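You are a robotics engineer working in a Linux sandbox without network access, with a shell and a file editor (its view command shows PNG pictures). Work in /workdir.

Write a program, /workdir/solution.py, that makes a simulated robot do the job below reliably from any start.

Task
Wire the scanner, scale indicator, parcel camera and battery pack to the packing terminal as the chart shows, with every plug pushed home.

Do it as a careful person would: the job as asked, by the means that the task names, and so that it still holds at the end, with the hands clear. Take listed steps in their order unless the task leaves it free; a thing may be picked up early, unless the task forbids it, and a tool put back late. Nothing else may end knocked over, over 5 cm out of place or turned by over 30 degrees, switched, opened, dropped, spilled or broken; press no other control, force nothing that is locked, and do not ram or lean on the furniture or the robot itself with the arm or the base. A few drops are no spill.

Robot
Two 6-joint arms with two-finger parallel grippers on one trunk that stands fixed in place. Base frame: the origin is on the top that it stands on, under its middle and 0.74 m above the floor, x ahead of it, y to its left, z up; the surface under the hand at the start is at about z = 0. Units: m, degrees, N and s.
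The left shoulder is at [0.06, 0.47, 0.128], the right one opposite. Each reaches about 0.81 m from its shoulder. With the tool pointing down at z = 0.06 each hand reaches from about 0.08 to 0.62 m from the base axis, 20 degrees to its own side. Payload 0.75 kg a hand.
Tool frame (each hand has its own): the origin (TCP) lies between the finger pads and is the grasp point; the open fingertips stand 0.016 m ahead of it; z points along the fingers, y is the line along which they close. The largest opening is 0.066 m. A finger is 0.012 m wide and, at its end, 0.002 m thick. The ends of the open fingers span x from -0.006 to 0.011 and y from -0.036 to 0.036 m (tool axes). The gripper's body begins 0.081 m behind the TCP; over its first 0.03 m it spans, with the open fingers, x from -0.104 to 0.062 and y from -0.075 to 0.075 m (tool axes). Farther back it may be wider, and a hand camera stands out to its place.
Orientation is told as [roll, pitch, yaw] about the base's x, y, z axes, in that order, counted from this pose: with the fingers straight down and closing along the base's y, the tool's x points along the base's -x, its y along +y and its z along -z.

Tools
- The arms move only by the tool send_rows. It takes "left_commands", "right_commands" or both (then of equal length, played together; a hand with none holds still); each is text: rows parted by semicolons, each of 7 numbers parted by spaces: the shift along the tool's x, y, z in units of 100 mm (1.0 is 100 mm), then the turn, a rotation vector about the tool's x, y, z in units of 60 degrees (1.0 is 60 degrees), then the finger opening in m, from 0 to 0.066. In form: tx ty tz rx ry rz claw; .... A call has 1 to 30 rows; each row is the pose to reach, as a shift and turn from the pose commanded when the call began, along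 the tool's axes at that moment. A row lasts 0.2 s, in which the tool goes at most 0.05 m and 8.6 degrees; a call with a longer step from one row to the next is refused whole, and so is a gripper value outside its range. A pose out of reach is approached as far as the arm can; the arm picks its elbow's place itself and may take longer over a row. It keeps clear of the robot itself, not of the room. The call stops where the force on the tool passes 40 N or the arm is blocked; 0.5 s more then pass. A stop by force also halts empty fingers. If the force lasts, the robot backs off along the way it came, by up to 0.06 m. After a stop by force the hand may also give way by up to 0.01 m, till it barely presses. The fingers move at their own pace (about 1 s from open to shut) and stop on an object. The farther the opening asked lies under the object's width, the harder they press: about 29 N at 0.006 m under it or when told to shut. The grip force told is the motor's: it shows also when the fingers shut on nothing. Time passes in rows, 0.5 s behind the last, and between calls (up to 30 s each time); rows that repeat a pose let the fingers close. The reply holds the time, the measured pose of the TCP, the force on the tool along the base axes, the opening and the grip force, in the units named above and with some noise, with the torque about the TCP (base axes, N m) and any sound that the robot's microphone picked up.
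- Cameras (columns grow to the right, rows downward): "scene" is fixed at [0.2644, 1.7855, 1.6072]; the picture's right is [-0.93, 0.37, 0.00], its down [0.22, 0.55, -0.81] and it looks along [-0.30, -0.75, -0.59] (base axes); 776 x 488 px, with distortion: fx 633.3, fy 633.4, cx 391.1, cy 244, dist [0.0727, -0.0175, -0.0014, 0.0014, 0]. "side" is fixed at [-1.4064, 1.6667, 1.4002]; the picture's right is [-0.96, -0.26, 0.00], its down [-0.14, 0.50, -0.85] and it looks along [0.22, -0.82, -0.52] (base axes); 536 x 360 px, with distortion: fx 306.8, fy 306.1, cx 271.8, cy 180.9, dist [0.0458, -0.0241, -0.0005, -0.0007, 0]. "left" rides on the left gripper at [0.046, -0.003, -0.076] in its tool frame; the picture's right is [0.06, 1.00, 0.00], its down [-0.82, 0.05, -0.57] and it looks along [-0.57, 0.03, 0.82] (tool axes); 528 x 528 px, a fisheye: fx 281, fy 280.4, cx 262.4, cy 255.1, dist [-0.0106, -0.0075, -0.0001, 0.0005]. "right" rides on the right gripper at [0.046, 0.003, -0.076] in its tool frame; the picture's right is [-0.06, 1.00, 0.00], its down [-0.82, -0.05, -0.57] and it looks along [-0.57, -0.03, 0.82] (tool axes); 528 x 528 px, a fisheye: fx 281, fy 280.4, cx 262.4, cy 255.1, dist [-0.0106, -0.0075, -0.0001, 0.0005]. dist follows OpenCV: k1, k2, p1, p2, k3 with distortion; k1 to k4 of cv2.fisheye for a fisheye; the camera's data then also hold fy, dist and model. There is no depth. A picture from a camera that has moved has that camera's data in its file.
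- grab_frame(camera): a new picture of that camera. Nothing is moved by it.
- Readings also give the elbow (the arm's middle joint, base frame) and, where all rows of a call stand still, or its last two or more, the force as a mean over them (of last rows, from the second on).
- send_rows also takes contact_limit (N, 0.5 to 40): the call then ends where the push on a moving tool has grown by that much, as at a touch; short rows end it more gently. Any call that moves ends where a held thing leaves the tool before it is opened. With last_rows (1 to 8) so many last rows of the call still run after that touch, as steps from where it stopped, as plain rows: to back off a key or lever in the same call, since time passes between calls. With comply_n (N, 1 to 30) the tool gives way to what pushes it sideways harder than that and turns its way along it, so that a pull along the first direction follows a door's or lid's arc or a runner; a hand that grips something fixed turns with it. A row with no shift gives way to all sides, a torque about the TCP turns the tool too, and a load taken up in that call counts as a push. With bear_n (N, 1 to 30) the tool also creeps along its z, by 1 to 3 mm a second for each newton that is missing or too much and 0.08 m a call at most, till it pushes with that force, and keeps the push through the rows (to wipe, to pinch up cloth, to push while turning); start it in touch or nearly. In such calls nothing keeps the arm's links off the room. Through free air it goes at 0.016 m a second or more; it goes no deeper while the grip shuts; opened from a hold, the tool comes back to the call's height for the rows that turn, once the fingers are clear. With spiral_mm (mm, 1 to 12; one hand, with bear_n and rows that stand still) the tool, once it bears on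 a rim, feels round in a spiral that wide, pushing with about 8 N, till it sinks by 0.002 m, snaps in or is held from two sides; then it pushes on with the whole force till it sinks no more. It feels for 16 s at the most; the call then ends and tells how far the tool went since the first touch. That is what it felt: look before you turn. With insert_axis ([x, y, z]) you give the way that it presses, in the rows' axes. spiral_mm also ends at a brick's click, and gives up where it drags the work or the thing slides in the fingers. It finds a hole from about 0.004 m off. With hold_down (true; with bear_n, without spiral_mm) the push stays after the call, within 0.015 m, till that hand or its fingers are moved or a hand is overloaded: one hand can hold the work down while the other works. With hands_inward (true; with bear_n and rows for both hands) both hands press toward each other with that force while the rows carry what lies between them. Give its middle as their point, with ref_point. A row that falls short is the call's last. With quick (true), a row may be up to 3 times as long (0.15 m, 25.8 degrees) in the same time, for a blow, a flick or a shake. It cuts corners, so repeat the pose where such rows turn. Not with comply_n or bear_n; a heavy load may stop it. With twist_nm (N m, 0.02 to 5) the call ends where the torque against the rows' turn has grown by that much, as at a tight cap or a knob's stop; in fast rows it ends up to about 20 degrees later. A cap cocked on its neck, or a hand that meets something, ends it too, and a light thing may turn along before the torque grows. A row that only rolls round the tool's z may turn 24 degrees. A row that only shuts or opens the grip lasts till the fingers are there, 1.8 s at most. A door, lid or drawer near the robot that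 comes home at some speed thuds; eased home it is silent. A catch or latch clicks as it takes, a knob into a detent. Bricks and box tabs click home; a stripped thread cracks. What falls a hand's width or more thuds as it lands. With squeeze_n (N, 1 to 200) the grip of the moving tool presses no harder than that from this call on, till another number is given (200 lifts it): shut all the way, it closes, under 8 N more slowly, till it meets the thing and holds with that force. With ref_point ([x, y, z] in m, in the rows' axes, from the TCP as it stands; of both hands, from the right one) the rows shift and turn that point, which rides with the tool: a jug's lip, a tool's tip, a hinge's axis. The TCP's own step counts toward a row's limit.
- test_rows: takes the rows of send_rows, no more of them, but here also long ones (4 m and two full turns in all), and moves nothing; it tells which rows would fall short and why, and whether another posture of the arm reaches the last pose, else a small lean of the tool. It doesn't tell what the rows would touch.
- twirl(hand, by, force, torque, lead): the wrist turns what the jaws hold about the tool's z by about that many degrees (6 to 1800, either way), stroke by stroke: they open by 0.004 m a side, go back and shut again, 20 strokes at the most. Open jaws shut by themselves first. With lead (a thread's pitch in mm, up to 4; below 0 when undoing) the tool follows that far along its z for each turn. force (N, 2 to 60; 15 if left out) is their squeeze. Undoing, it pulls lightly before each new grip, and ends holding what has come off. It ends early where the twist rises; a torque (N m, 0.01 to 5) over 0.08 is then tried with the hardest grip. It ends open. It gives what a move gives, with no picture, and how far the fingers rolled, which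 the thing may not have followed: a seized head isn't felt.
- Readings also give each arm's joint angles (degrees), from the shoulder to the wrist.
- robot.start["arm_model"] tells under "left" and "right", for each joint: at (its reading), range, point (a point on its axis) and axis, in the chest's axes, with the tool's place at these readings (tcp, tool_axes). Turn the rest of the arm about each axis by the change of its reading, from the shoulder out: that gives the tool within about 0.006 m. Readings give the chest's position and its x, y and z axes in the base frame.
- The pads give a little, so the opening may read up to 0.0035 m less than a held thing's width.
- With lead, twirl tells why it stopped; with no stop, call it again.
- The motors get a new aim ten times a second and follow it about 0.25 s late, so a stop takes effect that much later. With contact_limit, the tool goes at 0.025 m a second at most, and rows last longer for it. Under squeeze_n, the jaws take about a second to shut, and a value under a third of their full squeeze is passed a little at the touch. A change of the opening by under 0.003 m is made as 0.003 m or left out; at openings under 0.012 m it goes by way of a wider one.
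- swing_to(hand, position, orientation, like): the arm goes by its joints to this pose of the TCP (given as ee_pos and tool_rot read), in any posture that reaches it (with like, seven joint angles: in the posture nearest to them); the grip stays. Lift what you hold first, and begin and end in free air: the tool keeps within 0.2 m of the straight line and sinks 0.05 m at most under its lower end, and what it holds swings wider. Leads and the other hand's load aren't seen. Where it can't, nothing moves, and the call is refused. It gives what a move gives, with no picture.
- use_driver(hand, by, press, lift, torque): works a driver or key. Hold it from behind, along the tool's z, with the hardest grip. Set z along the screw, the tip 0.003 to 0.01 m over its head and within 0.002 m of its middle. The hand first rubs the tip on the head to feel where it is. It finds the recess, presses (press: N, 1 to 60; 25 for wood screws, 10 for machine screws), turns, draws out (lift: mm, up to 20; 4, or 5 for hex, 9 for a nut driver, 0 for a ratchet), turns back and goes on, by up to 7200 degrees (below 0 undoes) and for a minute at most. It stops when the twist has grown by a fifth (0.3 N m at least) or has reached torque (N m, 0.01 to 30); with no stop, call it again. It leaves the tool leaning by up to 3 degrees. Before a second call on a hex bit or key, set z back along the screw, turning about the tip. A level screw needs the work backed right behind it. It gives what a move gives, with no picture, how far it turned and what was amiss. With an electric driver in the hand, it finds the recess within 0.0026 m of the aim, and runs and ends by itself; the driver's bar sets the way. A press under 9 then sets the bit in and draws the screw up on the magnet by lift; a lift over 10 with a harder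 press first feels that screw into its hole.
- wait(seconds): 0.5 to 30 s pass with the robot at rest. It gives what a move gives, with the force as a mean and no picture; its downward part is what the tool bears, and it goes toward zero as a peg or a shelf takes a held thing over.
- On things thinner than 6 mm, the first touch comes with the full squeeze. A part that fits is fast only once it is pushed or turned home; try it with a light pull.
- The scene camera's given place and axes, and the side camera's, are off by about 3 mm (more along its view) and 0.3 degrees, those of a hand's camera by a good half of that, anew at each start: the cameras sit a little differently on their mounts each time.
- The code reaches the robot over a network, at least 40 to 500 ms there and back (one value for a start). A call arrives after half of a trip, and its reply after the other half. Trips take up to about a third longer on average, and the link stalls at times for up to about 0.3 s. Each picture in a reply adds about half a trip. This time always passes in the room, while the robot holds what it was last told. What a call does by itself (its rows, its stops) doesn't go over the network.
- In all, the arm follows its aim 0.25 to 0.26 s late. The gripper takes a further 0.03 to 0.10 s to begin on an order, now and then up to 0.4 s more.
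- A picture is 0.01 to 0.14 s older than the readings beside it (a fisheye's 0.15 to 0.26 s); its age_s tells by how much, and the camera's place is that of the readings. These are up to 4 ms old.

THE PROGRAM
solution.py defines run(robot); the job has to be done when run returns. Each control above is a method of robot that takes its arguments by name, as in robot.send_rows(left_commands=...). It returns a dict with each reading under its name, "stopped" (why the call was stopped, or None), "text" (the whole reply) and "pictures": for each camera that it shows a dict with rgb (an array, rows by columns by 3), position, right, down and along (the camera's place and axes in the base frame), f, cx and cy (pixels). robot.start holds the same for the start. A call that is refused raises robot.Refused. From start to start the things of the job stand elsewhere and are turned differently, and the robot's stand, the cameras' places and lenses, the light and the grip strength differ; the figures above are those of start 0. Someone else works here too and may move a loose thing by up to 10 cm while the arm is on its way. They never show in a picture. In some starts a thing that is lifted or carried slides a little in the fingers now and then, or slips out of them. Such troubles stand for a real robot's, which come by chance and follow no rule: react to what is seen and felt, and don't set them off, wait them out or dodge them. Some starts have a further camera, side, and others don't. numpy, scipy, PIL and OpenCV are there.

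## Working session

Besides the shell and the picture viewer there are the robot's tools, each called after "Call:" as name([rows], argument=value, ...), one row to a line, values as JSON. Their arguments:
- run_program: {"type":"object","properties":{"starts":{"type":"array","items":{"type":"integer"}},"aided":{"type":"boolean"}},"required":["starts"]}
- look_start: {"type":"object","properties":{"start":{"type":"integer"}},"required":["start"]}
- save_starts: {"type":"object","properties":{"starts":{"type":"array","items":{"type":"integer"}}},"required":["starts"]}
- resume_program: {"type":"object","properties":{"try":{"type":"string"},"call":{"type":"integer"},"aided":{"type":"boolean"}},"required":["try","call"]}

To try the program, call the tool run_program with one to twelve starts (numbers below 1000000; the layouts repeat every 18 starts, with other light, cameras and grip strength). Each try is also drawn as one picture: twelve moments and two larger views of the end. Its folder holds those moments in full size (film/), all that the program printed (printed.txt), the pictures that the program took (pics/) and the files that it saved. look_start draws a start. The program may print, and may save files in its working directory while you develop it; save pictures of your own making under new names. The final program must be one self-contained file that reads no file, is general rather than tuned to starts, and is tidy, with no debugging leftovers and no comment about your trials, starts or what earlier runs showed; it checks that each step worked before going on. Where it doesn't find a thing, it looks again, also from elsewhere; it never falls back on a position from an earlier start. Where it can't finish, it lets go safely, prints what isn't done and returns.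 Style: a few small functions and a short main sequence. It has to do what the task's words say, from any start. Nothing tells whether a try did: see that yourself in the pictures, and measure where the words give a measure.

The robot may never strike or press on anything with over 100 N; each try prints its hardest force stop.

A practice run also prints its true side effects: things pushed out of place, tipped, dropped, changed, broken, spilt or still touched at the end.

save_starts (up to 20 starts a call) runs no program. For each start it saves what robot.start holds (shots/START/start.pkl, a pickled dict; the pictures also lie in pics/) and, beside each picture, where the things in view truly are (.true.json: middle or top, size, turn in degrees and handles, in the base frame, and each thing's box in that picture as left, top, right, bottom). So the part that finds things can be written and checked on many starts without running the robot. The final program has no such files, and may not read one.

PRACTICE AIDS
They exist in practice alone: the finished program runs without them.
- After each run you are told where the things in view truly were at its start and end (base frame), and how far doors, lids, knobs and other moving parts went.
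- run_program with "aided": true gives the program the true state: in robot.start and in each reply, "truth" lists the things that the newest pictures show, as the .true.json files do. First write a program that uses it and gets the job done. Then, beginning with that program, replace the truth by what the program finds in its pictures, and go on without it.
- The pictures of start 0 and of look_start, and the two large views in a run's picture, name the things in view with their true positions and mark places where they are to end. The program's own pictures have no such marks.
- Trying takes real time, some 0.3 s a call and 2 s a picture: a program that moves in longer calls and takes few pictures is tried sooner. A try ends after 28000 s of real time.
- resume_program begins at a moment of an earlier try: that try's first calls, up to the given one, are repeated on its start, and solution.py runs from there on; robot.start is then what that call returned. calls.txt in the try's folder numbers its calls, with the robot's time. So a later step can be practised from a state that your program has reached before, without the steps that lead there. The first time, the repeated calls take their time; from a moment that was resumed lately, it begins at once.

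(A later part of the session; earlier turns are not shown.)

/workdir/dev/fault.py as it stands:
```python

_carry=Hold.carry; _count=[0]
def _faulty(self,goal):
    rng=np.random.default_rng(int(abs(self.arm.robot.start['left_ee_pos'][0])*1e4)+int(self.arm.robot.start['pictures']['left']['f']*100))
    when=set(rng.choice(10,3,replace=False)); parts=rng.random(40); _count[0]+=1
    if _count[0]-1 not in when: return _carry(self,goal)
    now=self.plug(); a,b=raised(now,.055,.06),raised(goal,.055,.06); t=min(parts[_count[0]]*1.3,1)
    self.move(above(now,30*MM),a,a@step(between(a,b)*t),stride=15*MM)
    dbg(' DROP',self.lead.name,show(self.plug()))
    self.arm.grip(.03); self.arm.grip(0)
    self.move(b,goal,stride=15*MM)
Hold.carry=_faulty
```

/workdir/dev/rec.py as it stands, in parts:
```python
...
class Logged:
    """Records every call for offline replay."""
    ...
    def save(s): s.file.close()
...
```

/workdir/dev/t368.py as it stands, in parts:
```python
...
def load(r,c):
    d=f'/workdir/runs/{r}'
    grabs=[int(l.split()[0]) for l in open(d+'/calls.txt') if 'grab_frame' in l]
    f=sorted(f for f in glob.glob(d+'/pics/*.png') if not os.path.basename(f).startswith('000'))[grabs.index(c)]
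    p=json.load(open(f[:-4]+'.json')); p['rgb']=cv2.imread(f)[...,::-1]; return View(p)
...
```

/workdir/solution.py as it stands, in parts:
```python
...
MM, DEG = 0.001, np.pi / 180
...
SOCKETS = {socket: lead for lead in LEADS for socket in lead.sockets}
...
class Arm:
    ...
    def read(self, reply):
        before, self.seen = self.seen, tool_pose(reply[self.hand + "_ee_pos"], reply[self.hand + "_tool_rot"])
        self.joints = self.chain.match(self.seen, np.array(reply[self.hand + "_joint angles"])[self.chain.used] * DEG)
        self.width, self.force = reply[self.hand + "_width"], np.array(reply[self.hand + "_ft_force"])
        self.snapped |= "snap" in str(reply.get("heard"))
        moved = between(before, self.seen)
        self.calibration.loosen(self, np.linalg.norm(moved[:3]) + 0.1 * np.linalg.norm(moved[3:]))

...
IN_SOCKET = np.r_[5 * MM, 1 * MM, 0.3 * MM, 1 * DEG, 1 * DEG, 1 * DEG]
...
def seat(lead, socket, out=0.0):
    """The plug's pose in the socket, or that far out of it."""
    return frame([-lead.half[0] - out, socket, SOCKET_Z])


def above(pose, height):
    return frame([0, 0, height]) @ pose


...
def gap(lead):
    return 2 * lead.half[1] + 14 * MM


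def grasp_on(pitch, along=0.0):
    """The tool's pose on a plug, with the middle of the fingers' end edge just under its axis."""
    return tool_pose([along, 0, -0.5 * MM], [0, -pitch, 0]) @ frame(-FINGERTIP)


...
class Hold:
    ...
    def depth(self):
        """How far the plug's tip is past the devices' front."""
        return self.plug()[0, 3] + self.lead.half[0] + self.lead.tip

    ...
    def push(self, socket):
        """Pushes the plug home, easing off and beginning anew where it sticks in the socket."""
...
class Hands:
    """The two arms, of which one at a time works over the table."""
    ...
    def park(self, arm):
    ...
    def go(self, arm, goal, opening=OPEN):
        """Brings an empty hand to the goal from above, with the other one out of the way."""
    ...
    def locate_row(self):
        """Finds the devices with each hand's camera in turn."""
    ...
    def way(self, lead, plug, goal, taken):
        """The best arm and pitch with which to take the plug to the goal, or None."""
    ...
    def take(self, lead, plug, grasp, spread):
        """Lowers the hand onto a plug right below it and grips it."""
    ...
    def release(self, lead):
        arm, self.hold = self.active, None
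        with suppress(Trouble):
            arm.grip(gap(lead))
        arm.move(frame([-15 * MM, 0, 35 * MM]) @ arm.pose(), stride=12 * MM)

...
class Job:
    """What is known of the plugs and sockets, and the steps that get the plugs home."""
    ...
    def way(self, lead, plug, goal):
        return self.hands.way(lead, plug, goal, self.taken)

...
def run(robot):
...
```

View /workdir/runs/030_start376/film.png

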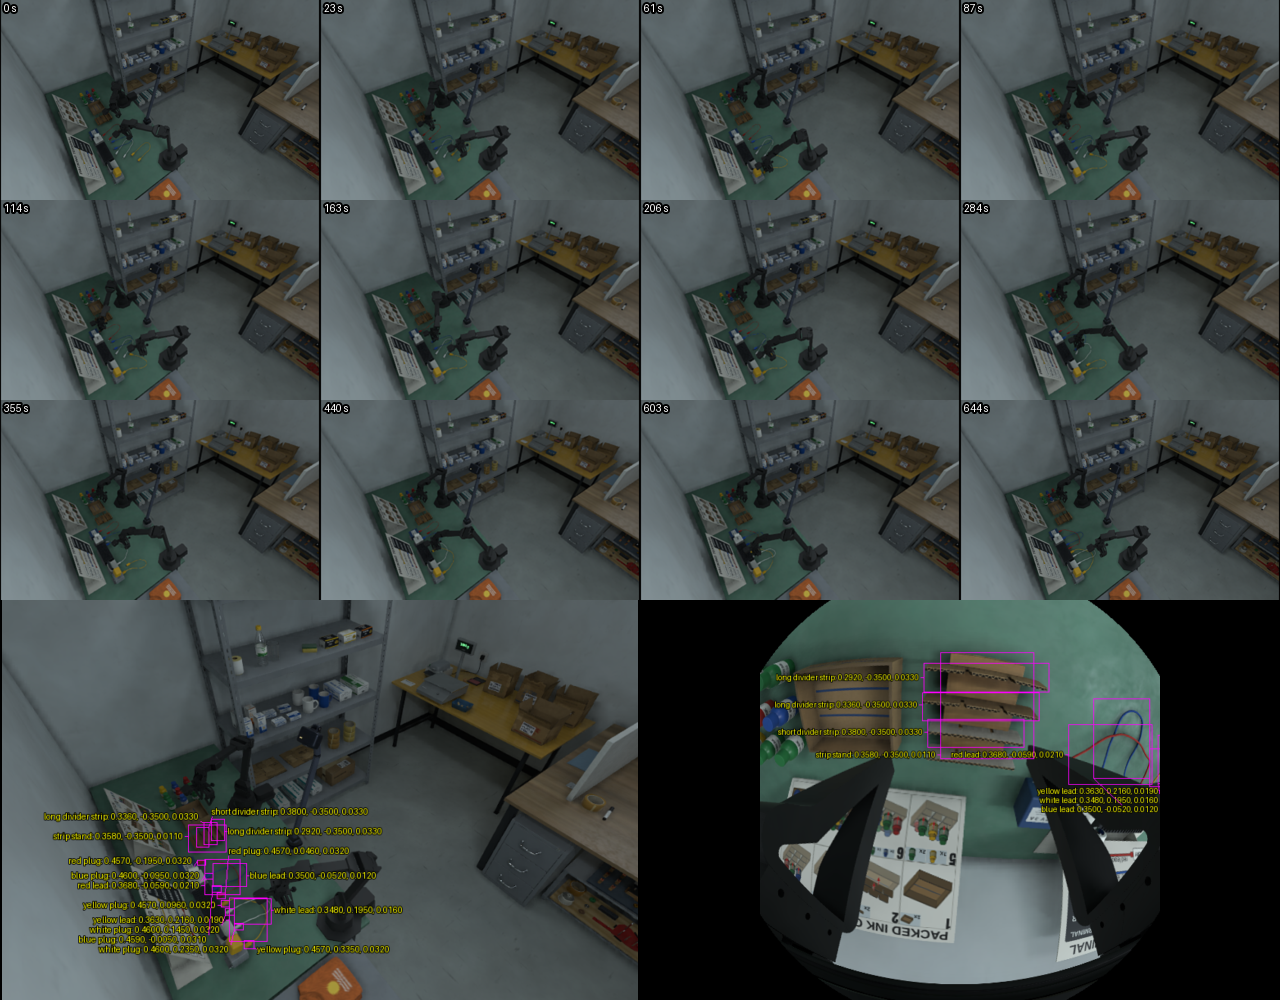

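```bash
cd /workdir && for s in 369 373 374 375 376; do echo; echo $s; awk '{printf "%s%s ", $1, substr($4,1,2)}' runs/030_start$s/calls.txt | sed 's/[0-9]*se /./g' | tail -c 420; done; echo; cat dev/sheet.py; ls runs/030_start376 runs/030_start376/film
```

```text
369
gr ...191gr .193gr .195gr .197gr .199gr ..202gr .204gr ....209gr .211gr .213gr .215gr ..218gr .220gr .222gr ...........234gr ...238gr .240gr .242gr ..245gr .247gr .249gr ......256gr .258gr ...........270gr ...274gr .276gr .278gr ..281gr .283gr .285gr ...........297gr ...301gr .303gr .305gr ....310gr .312gr .314gr ........323gr ...327sw 328sw .330gr .332gr .334sw 335sw .337gr .339gr .341gr .343gr .345gr .347gr .349sw 
373
.150gr .152gr ...156gr .158gr .160gr ..........171gr ...175gr .177gr .179gr .181gr ..184gr .186gr .188gr ...........200gr ...204gr .206gr .208gr ..211gr .213gr .215gr ........224gr ...228gr .230sw 231sw .233gr .235gr ..238gr .240gr .242gr ..........253gr ...257sw 258sw .260gr .262gr .264gr ..267gr .269gr .271gr ..........282gr ...286sw 287sw .289gr .291gr .293gr .295gr .297sw 298sw .300gr .302gr .304gr .306gr .308sw 
374
 .224gr .226gr ..229gr ..232gr ....237gr .239gr .241gr .243gr ...247gr .249gr .251gr .........261gr ...265sw 266sw .268gr .270sw 271sw .273gr .275gr ...279gr .281gr .283gr ..........294gr .........304gr ........313gr ...317sw 318sw .320gr .322gr .324gr ..327gr .329gr .331gr .........341gr ...345sw 346sw .348gr .350gr .352gr .354gr .356sw 357sw ..360gr ..363gr ........372gr ...376gr .378gr .380gr .382gr .384gr .386sw 
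375
8gr .200gr .202gr ..205gr .207gr .209gr ..........220gr ...224gr .226gr .228gr .230gr ...234gr .236gr ....241gr .243gr .245gr .247gr .249gr ..252gr .254gr .256gr ..........267gr ...271gr .273gr .275gr ....280gr .282gr .284gr ..........295gr ...299gr .301sw 302sw .304gr .306gr ...310gr .312gr .314gr ......321gr .323gr .325gr ..........336gr ...340gr .342gr .344gr .346sw 347sw .349gr .351gr .353gr .355gr .357gr .359sw 
376
 .269gr .271sw 272sw .274gr .276gr .278gr ...282gr .284gr .286gr .........296gr ...300gr .302sw 303sw .305gr .307gr .309gr ..312gr .314gr .316gr ..........327gr ...331sw 332sw .334gr .336sw 337sw .339gr .341gr .343sw 344sw .346gr .348gr .350gr ...354gr ..........365gr .367gr .369gr .371gr ..374gr .376gr .378gr ...........390gr ...394sw 395sw .397gr .399gr .401gr .403gr .405sw 406sw .408gr .410gr .412gr .414gr .416sw 
"""sheet.py cols run:call ... : hand pictures of a run without a log, by the number of the grab_frame call"""
import sys,glob,cv2,numpy as np,os
cols=int(sys.argv[1]); ims=[]
for a in sys.argv[2:]:
    r,cs=a.split(':'); d=f'/workdir/runs/{r}'
    grabs=[int(l.split()[0]) for l in open(d+'/calls.txt') if 'grab_frame' in l]
    fs=sorted(f for f in glob.glob(d+'/pics/*.png') if not os.path.basename(f).startswith('000'))
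    for c in map(int,cs.split(',')):
        im=cv2.imread(fs[grabs.index(c)])[::-1,::-1][110:500,64:464]
        im=(255*(im/255.)**.7).astype(np.uint8); cv2.putText(im,f'{r[-3:]} {c}',(5,20),0,0.6,(0,255,255),2); ims.append(im)
while len(ims)%cols: ims.append(ims[0]*0)
cv2.imwrite('/workdir/view/a.png',np.vstack([np.hstack(ims[i:i+cols]) for i in range(0,len(ims),cols)]))
runs/030_start376:
calls.txt
film
film.png
pics
printed.txt
solution.py

runs/030_start376/film:
00_0s.png
01_23s.png
02_61s.png
03_87s.png
04_114s.png
05_163s.png
06_206s.png
07_284s.png
08_355s.png
09_440s.png
10_603s.png
11_644s.png
```

```bash
cd /workdir && sed -n 128,345p dev/job.py
```

```text
    def lay(self, goal):
        self.carry(above(goal, 10 * MM))
        self.measure()
        self.move(above(goal, 0.5 * MM), stride=5 * MM)

    def press(self, socket, depth, force):
        tip = apply(self.pose, [self.lead.half[0] + self.lead.tip, 0, 0])
        self.arm.press(seat(self.lead, socket, self.lead.tip - depth) @ inverse(self.pose), tip, force)

    def enter(self, socket):
        """Lines the plug up before the socket and leads its tip into the mouth."""
        before = seat(self.lead, socket, self.lead.tip + 9 * MM)
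        for _ in range(6):
            self.move(before, stride=4 * MM)
            self.measure()
            if np.linalg.norm((self.plug() - before)[:3, 3]) < 3.5 * MM:
                break
        else:
            raise Trouble(f"the {self.lead.name} lead is caught")
        self.move(seat(self.lead, socket, self.lead.tip + 2 * MM), stride=2 * MM)
        dbg("  before", show(self.plug()))  # DBG
        self.arm.snapped = False
        self.press(socket, 1 * MM, 0.001)

    def lean(self, socket):
        """Pushes harder and harder; tells whether the plug has snapped in and goes no deeper."""
        tip = self.lead.tip
        for force in (3, 6, 9, 12, 15, 18, 21, 24, 26, 28, 30, 32, 34, 37, 40):
            before = self.depth()
            self.press(socket, max(before, 0) + 0.5 * MM, force)
            depth = self.depth()
            dbg("  press", force, round(depth / MM, 1), self.arm.force, self.arm.snapped)  # DBG
            at_end = tip - 1.2 * MM < depth < before + 0.3 * MM or depth > tip + 0.3 * MM
            if self.arm.snapped and at_end and force >= 12:
                return True
            on_rim = force >= 9 and depth < (0.5 + force / 8) * MM
            if on_rim or (self.arm.snapped and np.linalg.norm(self.arm.force) > 34):
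                break
        return False

    def push(self, socket):
        """Pushes the plug home, easing off and beginning anew where it sticks in the socket."""
        for _ in range(3):
            home = False
            with suppress(Trouble):
                home = self.lean(socket)
            with suppress(Trouble):
                self.arm.press(self.arm.pose(), (0, 0, 0), 0)
            self.measure()
            if home or not 3 * MM < self.depth() < self.lead.tip - 0.4 * MM:
                break

    def plug_in(self, socket):
        """Tries till the plug is past the socket's mouth."""
        self.carry(seat(self.lead, socket, self.lead.tip + 15 * MM))
        self.measure()
        for _ in range(5):
            self.enter(socket)
            self.push(socket)
            if self.depth() > 3 * MM:
                return
        raise Trouble(f"the {self.lead.name} plug doesn't go into its socket")


# ---------------------------------------------------------------- both hands

LOOKOUTS = ((0.29, 0.16, 30), (0.31, 0.06, 30), (0.33, 0.26, 25), (0.35, 0.16, 30), (0.25, 0.1, 35))  # x, y, pitch


class Hands:
    """The two arms, of which one at a time works over the table."""

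    def __init__(self, robot):
        self.calibration = Calibration()
        self.arms = [Arm(robot, hand, self.calibration) for hand in ("left", "right")]
        self.active = self.hold = None

    def park(self, arm):
        side = np.sign(arm.chain.points[0, 1])
        if arm is self.active:
            with suppress(Trouble):
                arm.move(raised(arm.pose(), 0.14))
        arm.opening = OPEN
        arm.swing(tool_pose([0.30, 0.38 * side, 0.25], [0, -10, -10 * side]))
        if arm is self.active:
            self.active = None

    def go(self, arm, goal, opening=OPEN):
        """Brings an empty hand to the goal from above, with the other one out of the way."""
        if self.active is not arm:
            if self.active:
                self.park(self.active)
            self.active = arm
            arm.swing(self.calibration.row() @ raised(goal, 0.15))
        now = arm.pose()
        height = max(0.08, min(now[2, 3], goal[2, 3]))
        arm.opening = opening
        arm.move(*([raised(now, height), raised(goal, height)] if apart(now, goal) > 30 * MM else []), goal)

    def locate_row(self):
        """Finds the devices with each hand's camera in turn."""
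        for arm in self.arms:
            self.park(arm)
        for arm in self.arms:
            for x, y, pitch in LOOKOUTS:
                if arm.hand == "right":
                    x, y = apply(self.calibration.row(), [x - 0.45, y - 0.26, 0])[:2]
                with suppress(Trouble):
                    arm.swing(tool_pose([x, y, 0.13], [0, -pitch, 0]))
                    arm.grip(OPEN)
                    if find_row(self.calibration, arm, arm.picture()):
                        break
                dbg("row not found", arm.hand, x, y)  # DBG
            else:
                raise Trouble(f"the {arm.hand} camera doesn't find the devices")
            self.park(arm)

    def look_at(self, x, y, height=0.11, pitches=(5, 15, 25)):
        """A picture of this part of the table, by the arm that gets there best."""
        def cost(choice):
            arm, pitch, yaw = choice
            return (arm.strain(tool_pose([x, y, height], [0, -pitch, yaw]))
                    + 0.2 * (arm is not self.active) + abs(pitch - pitches[0]) / 200 + abs(yaw) / 300)

        arm, pitch, yaw = min(product(self.arms, pitches, (0, -20, 20)), key=cost)
        if cost((arm, pitch, yaw)) > 1.3:
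            raise Trouble("neither hand can look there")
        self.go(arm, tool_pose([x, y, height], [0, -pitch, yaw]))
        return Colours(arm.look())

    def way(self, lead, plug, goal, taken):
        """The best arm and pitch with which to take the plug to the goal, or None."""
        found = []
        for arm, pitch in product(self.arms, (22, 15, 30, 38, 5)):
            tools = [pose @ grasp_on(pitch) for pose in (plug, goal)]
            room = min(clearance(tool, gap(lead), taken) for tool in tools)
            strain = max(arm.strain(tool) for tool in tools) if room > 2 * MM else np.inf
            if strain < 1:
                cost = strain + abs(pitch - 22) / 40 + max(1 - room / (8 * MM), 0) + 0.1 * (arm is not self.active)
                found.append((cost, arm, pitch))
        return min(found, key=lambda way: way[0])[1:] if found else None

    def take(self, lead, plug, grasp, spread):
        """Lowers the hand onto a plug right below it and grips it."""
        arm = self.active
        grasp = grasp @ frame([0, -arm.centre, 0])
        arm.move(above(plug, 12 * MM) @ grasp, stride=8 * MM)
        seen, share = fit_plug(Colours(arm.look()), lead, plug, spread, (12, 8, 5, 3, 2))
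        dbg("  lying", show(seen), round(share, 2), truth=(lead, seen))  # DBG
        if share < 0.55:
            raise Trouble(f"the {lead.name} plug isn't seen well")
        goal = frame([*seen[:2, 3], plug[2, 3]], turn([0, 0, heading(seen)])) @ grasp
        arm.settle(goal)
        dbg("  down", (arm.pose() - goal)[:3, 3] / MM, arm.force)  # DBG
        if (arm.pose() - goal)[2, 3] > 4 * MM:
            self.release(lead)
            raise Trouble(f"something keeps the hand from the {lead.name} plug")
        self.hold = Hold(arm, lead, seen)
        arm.grip(0)
        self.hold.measure()
        return self.hold

    def release(self, lead):
        arm, self.hold = self.active, None
        with suppress(Trouble):
            arm.grip(gap(lead))
        arm.move(frame([-15 * MM, 0, 35 * MM]) @ arm.pose(), stride=12 * MM)

    def drag(self, cable, place, pull, arm, pitch):
        """Pinches a cable on the table and draws it along."""
        grasp = above(grasp_on(pitch), -CABLE_RADIUS)
        self.go(arm, above(place, 40 * MM) @ grasp, gap(cable))
        for _ in range(2):
            place = onto_cable(Colours(arm.look()), cable, place)
            arm.settle(above(place, 40 * MM) @ grasp)
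        arm.settle(above(place, 8 * MM) @ grasp)
        arm.move(place @ grasp, stride=4 * MM)
        arm.grip(0)
        dbg("  pinched", show(place, 1), show(arm.pose() @ frame(FINGERTIP, DOWN)), arm.width, arm.force)  # DBG
        arm.look()  # DBG
        if not 1 * MM < arm.width < 5 * MM:
            self.release(cable)
            raise Trouble(f"the fingers missed the {cable.name} cable")
        with suppress(Trouble):
            arm.move(above(place, 5 * MM) @ grasp, above(pull @ place, 5 * MM) @ grasp, stride=8 * MM)
        self.release(cable)


# ---------------------------------------------------------------- the job

Move = namedtuple("Move", "lead plug socket")
SETBACKS = (Trouble, ValueError, cv2.error)  # the last two come of a picture that shows nothing to fit


class Job:
    """What is known of the plugs and sockets, and the steps that get the plugs home."""

    def __init__(self, hands):
        self.hands, self.aim, self.failures, self.detours = hands, 0.0, Counter(), Counter()
        self.loose, self.unclear, self.awkward = {lead: [] for lead in LEADS}, [], []
        self.taken, self.snapped, self.home = set(), set(), set()

    def wanted(self, lead):
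        return sorted(socket for socket in lead.sockets if socket not in self.taken)

    def missing(self):
        return [lead for lead in LEADS if len(self.loose[lead]) < len(self.wanted(lead))]

    def way(self, lead, plug, goal):
        return self.hands.way(lead, plug, goal, self.taken)

    def forget(self, lead, plug):
        self.loose[lead] = [other for other in self.loose[lead] if apart(other, plug) > 12 * MM]

    def note(self, colours):
        """Brings the places of the loose plugs up to date."""
        for lead in filter(self.wanted, LEADS):
```

```bash
cd /workdir && awk '{printf "%s%s ", $1, substr($4,1,2)}' runs/030_start376/calls.txt | sed 's/[0-9]*se /./g'; echo; python dev/sheet.py 4 030_start376:397,399,401,403,408,410,412,414
```

```text
1sw 2sw 3sw .5gr 6sw 7sw .9gr 10sw 11sw .13gr .15gr .17gr .19sw 20sw .22gr .24gr .26gr .28gr .30gr ..33gr .35gr .37gr ..........48gr ...52sw 53sw .55gr .57gr .59gr .61gr ...65gr .67gr .69gr ........78gr ...82gr .84gr .86gr .88gr .90gr ..93gr .95gr ....100gr .102gr .104gr .106gr .108gr ..111gr .113gr .115gr ..........126gr ...130sw 131sw .133gr .135gr .137gr .139gr .141gr ..144gr .146gr ....151gr .153gr .155gr .157gr .159gr ..162gr .164gr .166gr ..........177gr ...181gr .183gr .185gr .187gr ..190gr .192gr .194gr .........204gr ...208gr .210gr .212gr .214gr .216gr .218gr .220gr .222sw 223sw .225gr .227gr .229sw 230sw .232gr .234gr .236gr .238sw 239sw .241gr .243sw 244sw .246gr .248gr .250sw 251sw .253gr .255gr .257gr .259sw 260sw .262gr .264sw 265sw .267gr .269gr .271sw 272sw .274gr .276gr .278gr ...282gr .284gr .286gr .........296gr ...300gr .302sw 303sw .305gr .307gr .309gr ..312gr .314gr .316gr ..........327gr ...331sw 332sw .334gr .336sw 337sw .339gr .341gr .343sw 344sw .346gr .348gr .350gr ...354gr ..........365gr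 .367gr .369gr .371gr ..374gr .376gr .378gr ...........390gr ...394sw 395sw .397gr .399gr .401gr .403gr .405sw 406sw .408gr .410gr .412gr .414gr .416sw 
```

View /workdir/view/a.png

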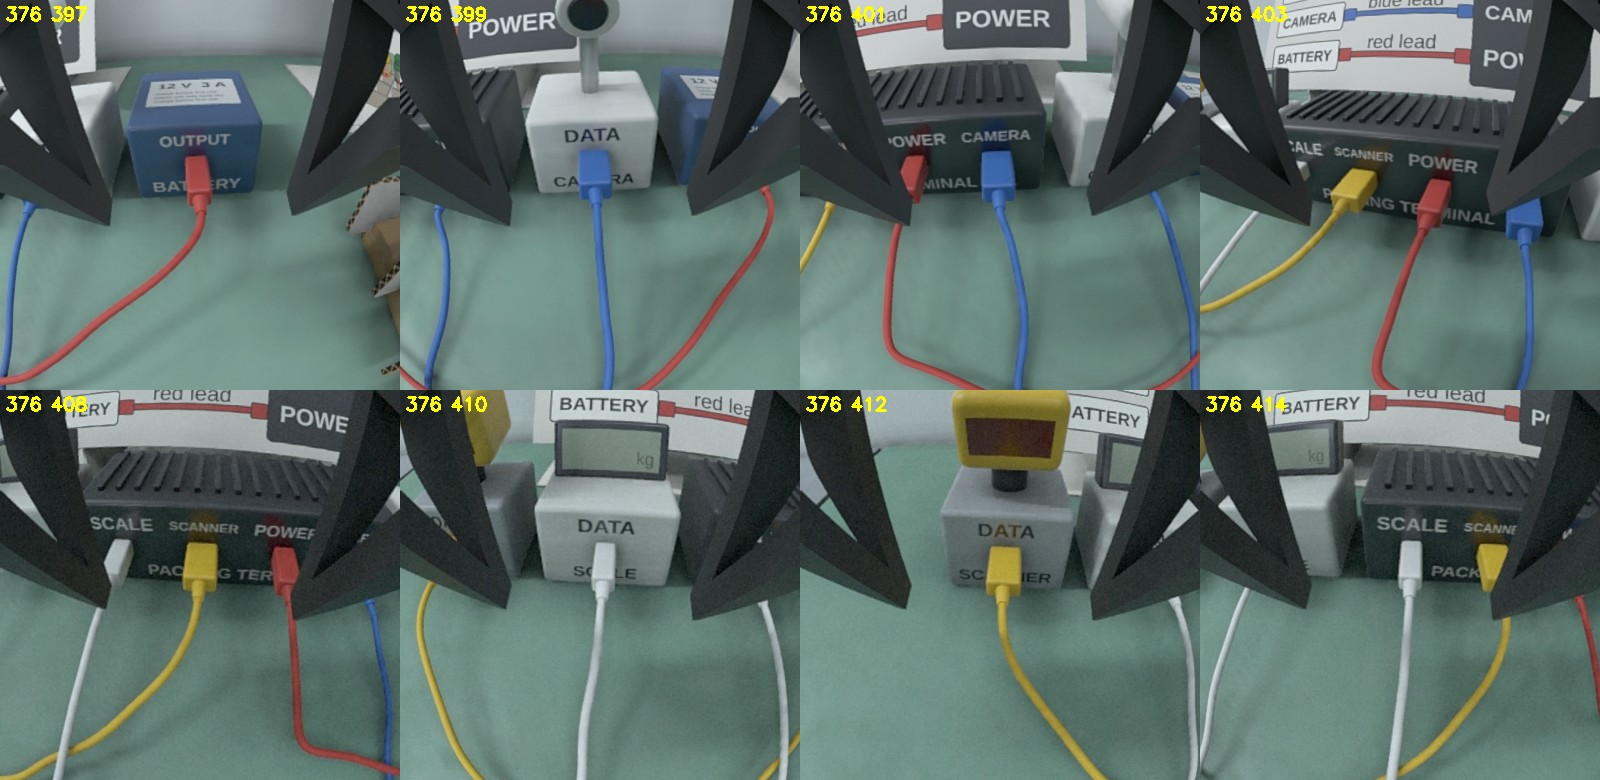

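```bash
cd /workdir && python dev/sheet.py 4 030_start376:13,15,181,183,210,212,214,216,218,220,274,276 && cp view/a.png view/b.png && python dev/sheet.py 4 030_start376:278,300,305,334,339,346,348,365,367,369,378,390
```

```text
(no output)
```

View /workdir/view/b.png

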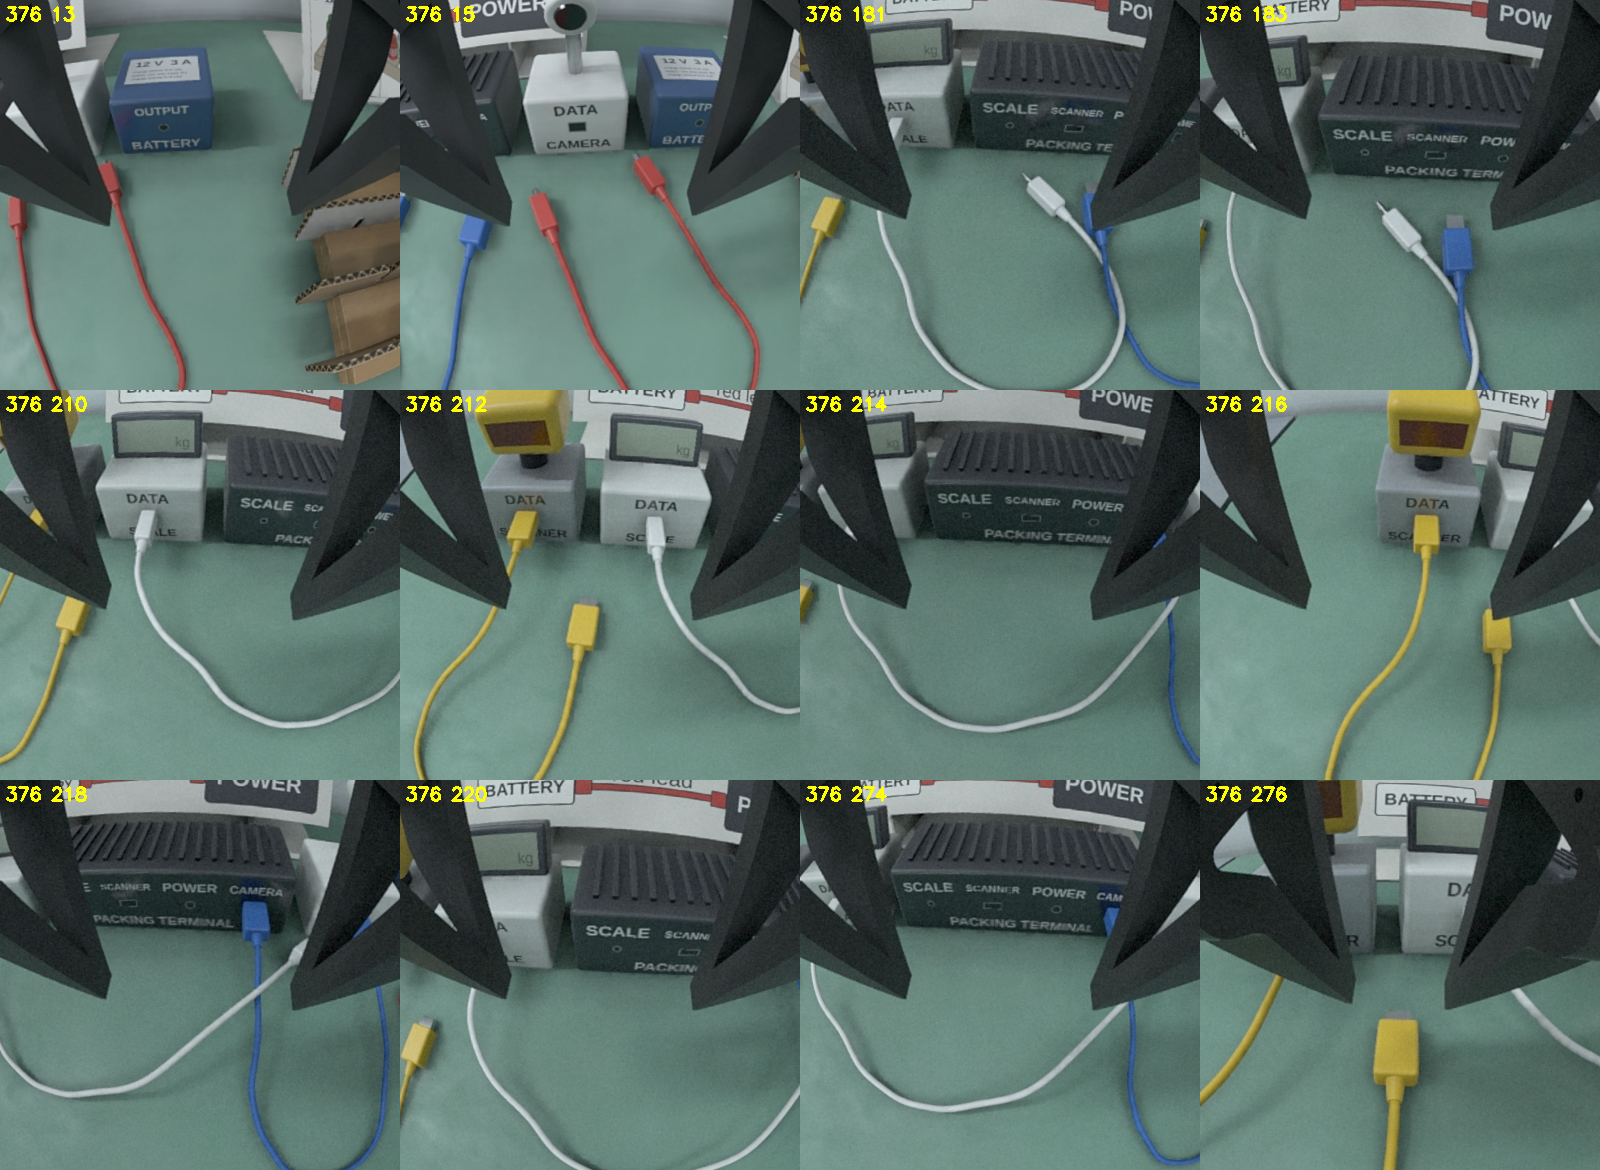

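View /workdir/view/a.png

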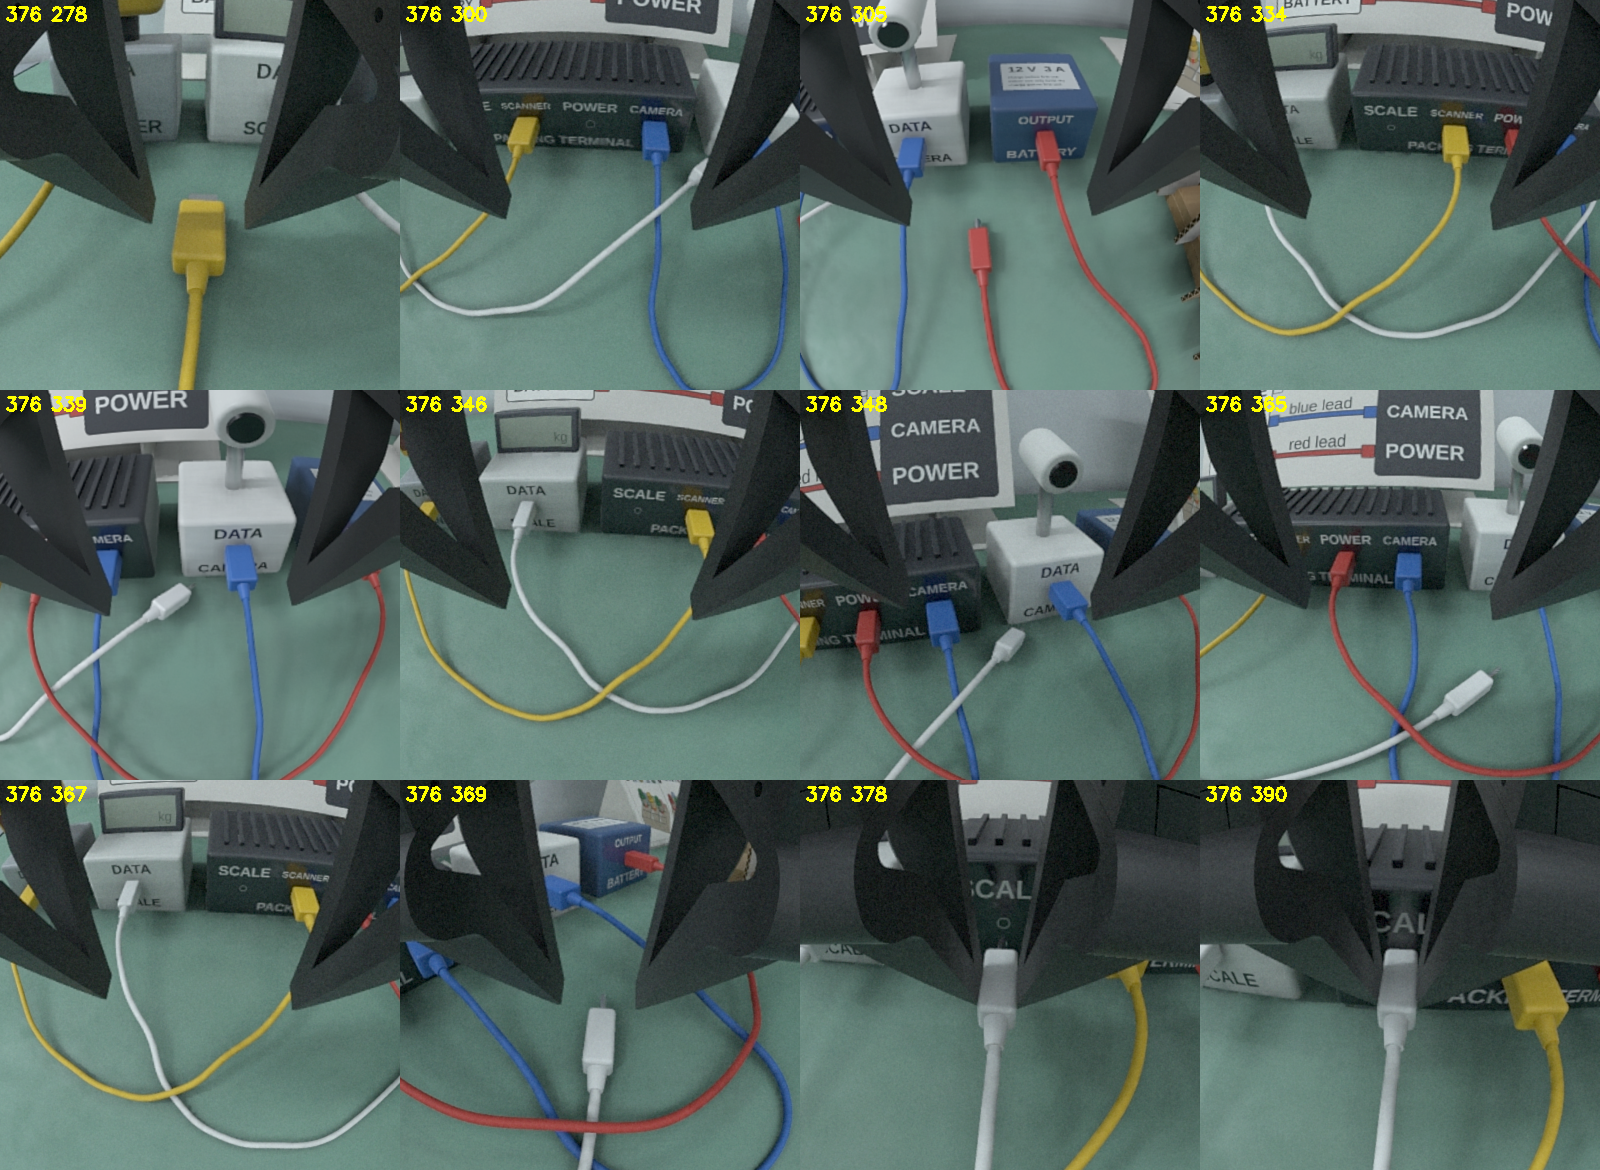

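```bash
cd /workdir && cat dev/rec.py dev/build.py; ls dev; sed -n '345,375p' dev/job.py; sed -n '350,416p' runs/030_start376/calls.txt | cut -c1-150
```

```text
import pickle,time,numpy as np
from scipy.spatial.transform import Rotation
np.set_printoptions(precision=1,suppress=True,linewidth=220)
CUR=[None]
class Logged:
    """Records every call for offline replay."""
    def __init__(s,robot):
        s._r=robot; s.start=robot.start; s.Refused=robot.Refused; s.log=[0]; s.file=open('log.stream','wb'); pickle.dump(('start',{},robot.start),s.file); s.tag=''; s.truth=None; s.job=None; CUR[0]=s; s.out=open('dbg.txt','w')
    def __getattr__(s,name):
        def call(**k):
            r=getattr(s._r,name)(**k); s.log.append(0); pickle.dump((name,dict(k,tag=s.tag),r),s.file)
            if r.get('truth'): s.truth=r['truth']
            if r.get('heard') and r['heard']!='snap' or r.get('stopped'): dbg('   !!',name,r.get('heard'),r.get('stopped'))
            return r
        return call
    def save(s): s.file.close()
def brief(r):
    return ' | '.join(l for l in r['text'].split('\n') if not l.startswith(('left_','right_','chest','clock','left joints','right joints')))
def show(p,short=0):
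    e=Rotation.from_matrix(p[:3,:3]).as_euler('xyz',degrees=True)
    if short: return f"{p[0,3]*1e3:.0f},{p[1,3]*1e3:.0f}@{e[2]:.0f}"
    return '('+' '.join(f'{v:.1f}' for v in p[:3,3]*1e3)+' | '+' '.join(f'{v:.0f}' for v in e)+')'
def dbg(*a,truth=None):
    s=CUR[0]
    if s is None: return
    extra=''
    if truth and s.truth and s.job:
        lead,pose=truth; w=s.job.calibration.row()@pose; c=w[:3,3]+w[:3,0]*(lead.tip-.010)/2
        d=[np.array(t['centre'])-c for t in s.truth if t['name']==lead.name+' plug']
        if d: extra='err '+str(min(d,key=np.linalg.norm)*1e3)
    print(len(s.log)-1,*[str(x).replace("'","") for x in a],extra,file=s.out,flush=True)
"""build.py dev|final : joins the parts into solution.py"""
import sys,re
mode=sys.argv[1]; body=''
for f in ('core','plugs','arm','job'):
    s=open(f'/workdir/dev/{f}.py').read()
    if f!='core': s=s[s.index('# ------'):]
    body+=s.rstrip('\n')+'\n\n\n'
body=body.replace('from functools import lru_cache\n','from collections import Counter, namedtuple\nfrom contextlib import suppress\nfrom functools import lru_cache\nfrom itertools import permutations, product\n')
if mode in('dev','fault'):
    rec=open('/workdir/dev/rec.py').read()
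    body=rec+body+(open('/workdir/dev/fault.py').read() if mode=='fault' else '')+'''def run(robot):
    R=Logged(robot)
    try:
        R.job=H=Hands(R); H.locate_row(); Job(H).work()
    except BaseException:
        import traceback; dbg('CRASH',traceback.format_exc())
    finally: R.save()
'''
else:
    body=''.join(l for l in body.splitlines(True) if not l.rstrip().endswith('# DBG'))
    body=open('/workdir/dev/head.txt').read()+body+open('/workdir/dev/tail.txt').read()
open('/workdir/solution.py','w').write(body)
__pycache__
a1.py
a2.py
a3.py
a4.py
a5.py
a6.py
again.py
arm.py
b1.py
b2.py
ba.pkl
ba.py
ba2.pkl
build.py
cacheviews.py
chk.py
colstat.py
core.py
crop.py
endtruth.py
fault.py
final_v1.txt
head.txt
init.pkl
job.py
job_old.py
job_v2.py
job_v3.py
kin1.py
kp.py
kp2.py
kp3.py
lag.py
lib.py
logs.py
mont.py
montage0.py
partner.py
pic.py
plugs.py
plugs_v2.py
plugs_v3.py
pstat.py
reach.py
rec.py
replay.py
row.py
sag.py
shape.py
sheet.py
solution_f7a51b21.py
summ.py
t181.py
t181b.py
t368.py
tail.txt
tcarve.py
tcramp.py
tcross.py
tcrowd.py
tex.py
theld.py
tips.py
tips2.py
tplugs.py
tref.py
trefit.py
trow.py
truths.py
tstand.py
ttug.py
        for lead in filter(self.wanted, LEADS):
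            body = np.outer([-10, -5, 0, 5, 10], [MM, 0, 0])
            self.loose[lead] = [plug for plug in self.loose[lead]
                                if colours.share(colours.bare, [apply(plug, body)])[0] < 0.7]
            for pose, share in lying_plugs(colours, lead)[::-1]:
                if np.linalg.norm((pose - colours.view.pose)[:3, 3]) > 0.3 or not on_open_table(pose[:3, 3]):
                    continue
                if share > 0.68:
                    self.forget(lead, pose)
                    self.loose[lead] = [flat(lead, pose), *self.loose[lead]][:len(self.wanted(lead))]
                elif share > 0.35:
                    self.unclear.append((share, lead, flat(lead, pose)))
        dbg("  note", {l.name[0]: [show(p, 1) for p in v] for l, v in self.loose.items() if v})  # DBG
        return colours

    def look_at(self, x, y):
        """Takes note of the plugs round this place, from a somewhat different side after each failure."""
        angle = 2.4 * sum(self.failures.values())
        return self.note(self.hands.look_at(x + 0.01 * (np.cos(angle) - 1), y + 0.025 * np.sin(angle)))

    def survey(self):
        """Looks over the table till all loose plugs are found; failing that, goes by what looks most like one."""
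        leads, self.unclear = self.missing(), []
        centre = np.mean([lead.sockets for lead in leads])
        usual = np.linspace(-0.29, 0.27, 6) if len(leads) > 2 else centre + np.array([0, 0.08, -0.08, 0.16, -0.16])
        across = sorted(np.arange(-0.4, 0.41, 0.08), key=lambda y: abs(y - centre))
        for places, least in ((product(usual, [-0.11]), 0.55), (product(across, (-0.07, -0.2)), 0.35)):
            for y, x in places:
                if self.missing():
                    with suppress(Trouble):
                        self.look_at(x, y)
350 539.6 s grab_frame
351 541.4 s send_rows
352 542.5 s send_rows
353 543.7 s send_rows
354 543.9 s grab_frame
355 545.5 s send_rows
356 547.6 s send_rows
357 549.2 s send_rows
358 550.8 s send_rows
359 552.7 s send_rows
360 554.1 s send_rows
361 557.5 s send_rows
362 559.2 s send_rows
363 561.0 s send_rows
364 564.0 s send_rows
365 564.3 s grab_frame
366 567.7 s send_rows
367 568.0 s grab_frame
368 572.2 s send_rows
369 572.4 s grab_frame
370 574.2 s send_rows
371 574.5 s grab_frame
372 576.1 s send_rows
373 577.4 s send_rows
374 577.6 s grab_frame
375 582.9 s send_rows
376 583.1 s grab_frame
377 584.9 s send_rows
378 585.1 s grab_frame
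379 587.4 s send_rows
380 588.9 s send_rows
381 590.5 s send_rows
382 592.0 s send_rows
383 593.6 s send_rows
384 595.1 s send_rows
385 596.7 s send_rows
386 598.2 s send_rows
387 599.8 s send_rows
388 601.4 s send_rows
389 602.9 s send_rows
390 603.1 s grab_frame
391 604.7 s send_rows
392 606.5 s send_rows
393 608.2 s send_rows
394 610.0 s swing_to
395 611.6 s swing_to
396 613.1 s send_rows
397 613.4 s grab_frame
398 616.2 s send_rows
399 616.5 s grab_frame
400 618.9 s send_rows
401 619.1 s grab_frame
402 621.9 s send_rows
403 622.1 s grab_frame
404 624.1 s send_rows
405 626.4 s swing_to
406 628.4 s swing_to
407 629.9 s send_rows
408 630.1 s grab_frame
409 633.2 s send_rows
410 633.4 s grab_frame
411 636.2 s send_rows
412 636.5 s grab_frame
413 639.9 s send_rows
414 640.1 s grab_frame
415 641.9 s send_rows
416 643.7 s swing_to
```

Call:
save_starts(starts=[376])

```text
shots/376: start.pkl, pics/000_scene.true.json, pics/000_right.true.json, pics/000_left.true.json, pics/000_side.true.json
```

```bash
cd /workdir && cp solution.py dev/solution_3da7c400.py && python dev/build.py dev && python - <<'EOF'
s=open('/workdir/solution.py').read()
s=s[:s.index('def run(robot):')]+'''def run(robot):
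    old=pickle.load(open('/workdir/shots/376/start.pkl','rb')); now=robot.start
    R=Logged(robot); R.start=old
    R.job=H=Hands(R)
    for arm in H.arms:
        arm.read(now); arm.command=arm.joints
    def tell(tag,tr):
        print(tag,[(t['name'][:3],[round(x,4) for x in t['centre']],t.get('turn',t.get('yaw'))) for t in tr if 'plug' in t['name']])
    H.locate_row(); J=Job(H); J.taken=set(SOCKETS)
    tell('before',robot.grab_frame(camera='scene')['truth'])
    for socket in (-0.025,-0.265,-0.075):
        J.snapped=set(); lead=SOCKETS[socket]
        plug=seat(lead,socket,0.0005); arm,pitch=H.way(lead,plug,seat(lead,socket),J.taken-{socket})
        H.go(arm,above(plug,35*MM)@grasp_on(pitch),gap(lead)); arm.snapped=False
        hold=H.take(lead,plug,grasp_on(pitch,-3*MM),IN_SOCKET)
        print(socket,'held depth',hold.depth(),'snap on grip',arm.snapped)
        hold.push(socket)
        print(socket,'after push depth',hold.depth(),'snap',arm.snapped)
        H.release(lead)
    H.park(H.active)
    tr=robot.grab_frame(camera='scene')['truth']; tell('after',tr); print([t for t in tr if 'plug' in t['name']][:1])
    R.save()
'''
open('/workdir/solution.py','w').write(s)
EOF
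```

```text
(no output)
```

Call:
resume_program(try="030_start376", call=416, aided=true)

```text
start 376: the program ran to its end; ended at 775 s after 90 calls; force stops 3, the hardest at 40 N; side effects: none; picture: runs/032_start376/film.png
truly, at the start (base frame, m): yellow lead middle [0.191, 0.234, 0.003]; yellow plug middle [0.287, 0.304, 0.006], turned -75.0 degrees; yellow plug middle [0.309, 0.221, 0.006], turned -75.0 degrees; white lead middle [0.307, 0.097, 0.004]; white plug middle [0.383, 0.192, 0.006], turned -59.0 degrees; white plug middle [0.427, 0.118, 0.006], turned -59.0 degrees; blue lead middle [0.295, 0.039, 0.003]; blue plug middle [0.412, 0.067, 0.007], turned -98.0 degrees; blue plug middle [0.402, -0.019, 0.007], turned -97.0 degrees; red lead middle [0.322, -0.149, 0.003]; red plug middle [0.411, -0.069, 0.007], turned -69.0 degrees; red plug middle [0.441, -0.149, 0.007], turned -69.0 degrees; long divider strip middle [0.292, -0.35, 0.033], turned -90.0 degrees; long divider strip middle [0.336, -0.35, 0.033], turned -90.0 degrees; short divider strip middle [0.38, -0.35, 0.033], turned -90.0 degrees; strip stand middle [0.358, -0.35, 0.011], turned -90.0 degrees
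truly, at the end (base frame, m): yellow lead middle [0.363, 0.216, 0.019]; yellow plug middle [0.457, 0.335, 0.032], turned -90.0 degrees; yellow plug middle [0.457, 0.096, 0.032], turned -90.0 degrees; white lead middle [0.348, 0.195, 0.016]; white plug middle [0.46, 0.235, 0.032], turned -90.0 degrees; white plug middle [0.46, 0.145, 0.032], turned -90.0 degrees; blue lead middle [0.35, -0.052, 0.012]; blue plug middle [0.459, -0.005, 0.032], turned -90.0 degrees; blue plug middle [0.46, -0.095, 0.032], turned -90.0 degrees; red lead middle [0.367, -0.059, 0.021]; red plug middle [0.458, 0.045, 0.032], turned -90.0 degrees; red plug middle [0.458, -0.195, 0.032], turned -90.0 degrees; long divider strip middle [0.292, -0.35, 0.033], turned -90.0 degrees; long divider strip middle [0.336, -0.35, 0.033], turned -90.0 degrees; short divider strip middle [0.38, -0.35, 0.033], turned -90.0 degrees; strip stand middle [0.358, -0.35, 0.011], turned -90.0 degrees
before [('yel', [0.457, 0.335, 0.032], -90.0), ('yel', [0.457, 0.096, 0.032], -90.0), ('whi', [0.46, 0.235, 0.032], -90.0), ('whi', [0.46, 0.145, 0.032], -90.0), ('blu', [0.459, -0.005, 0.031], -91.0), ('blu', [0.46, -0.095, 0.032], -90.0), ('red', [0.457, 0.046, 0.032], -93.0), ('red', [0.457, -0.195, 0.032], -89.0)]
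-0.025 held depth 0.00989169625111786 snap on grip False
-0.025 after push depth 0.01045291091233693 snap False
-0.265 held depth 0.009448165364049207 snap on grip False
-0.265 after push depth 0.009800906258775895 snap False
-0.075 held depth 0.012294472830548778 snap on grip False
-0.075 after push depth 0.012943272722195448 snap False
after [('yel', [0.457, 0.335, 0.032], -90.0), ('yel', [0.457, 0.096, 0.032], -90.0), ('whi', [0.46, 0.235, 0.032], -90.0), ('whi', [0.46, 0.145, 0.032], -90.0), ('blu', [0.459, -0.005, 0.032], -90.0), ('blu', [0.46, -0.095, 0.032], -90.0), ('red', [0.458, 0.045, 0.032], -90.0), ('red', [0.458, -0.195, 0.032], -90.0)]
[{'name': 'yellow plug', 'centre': [0.457, 0.335, 0.032], 'size': [0.018, 0.012, 0.049], 'yaw': -90.0, 'tilt': 90, 'foot_top_z': [0.026, 0.038]}]
```

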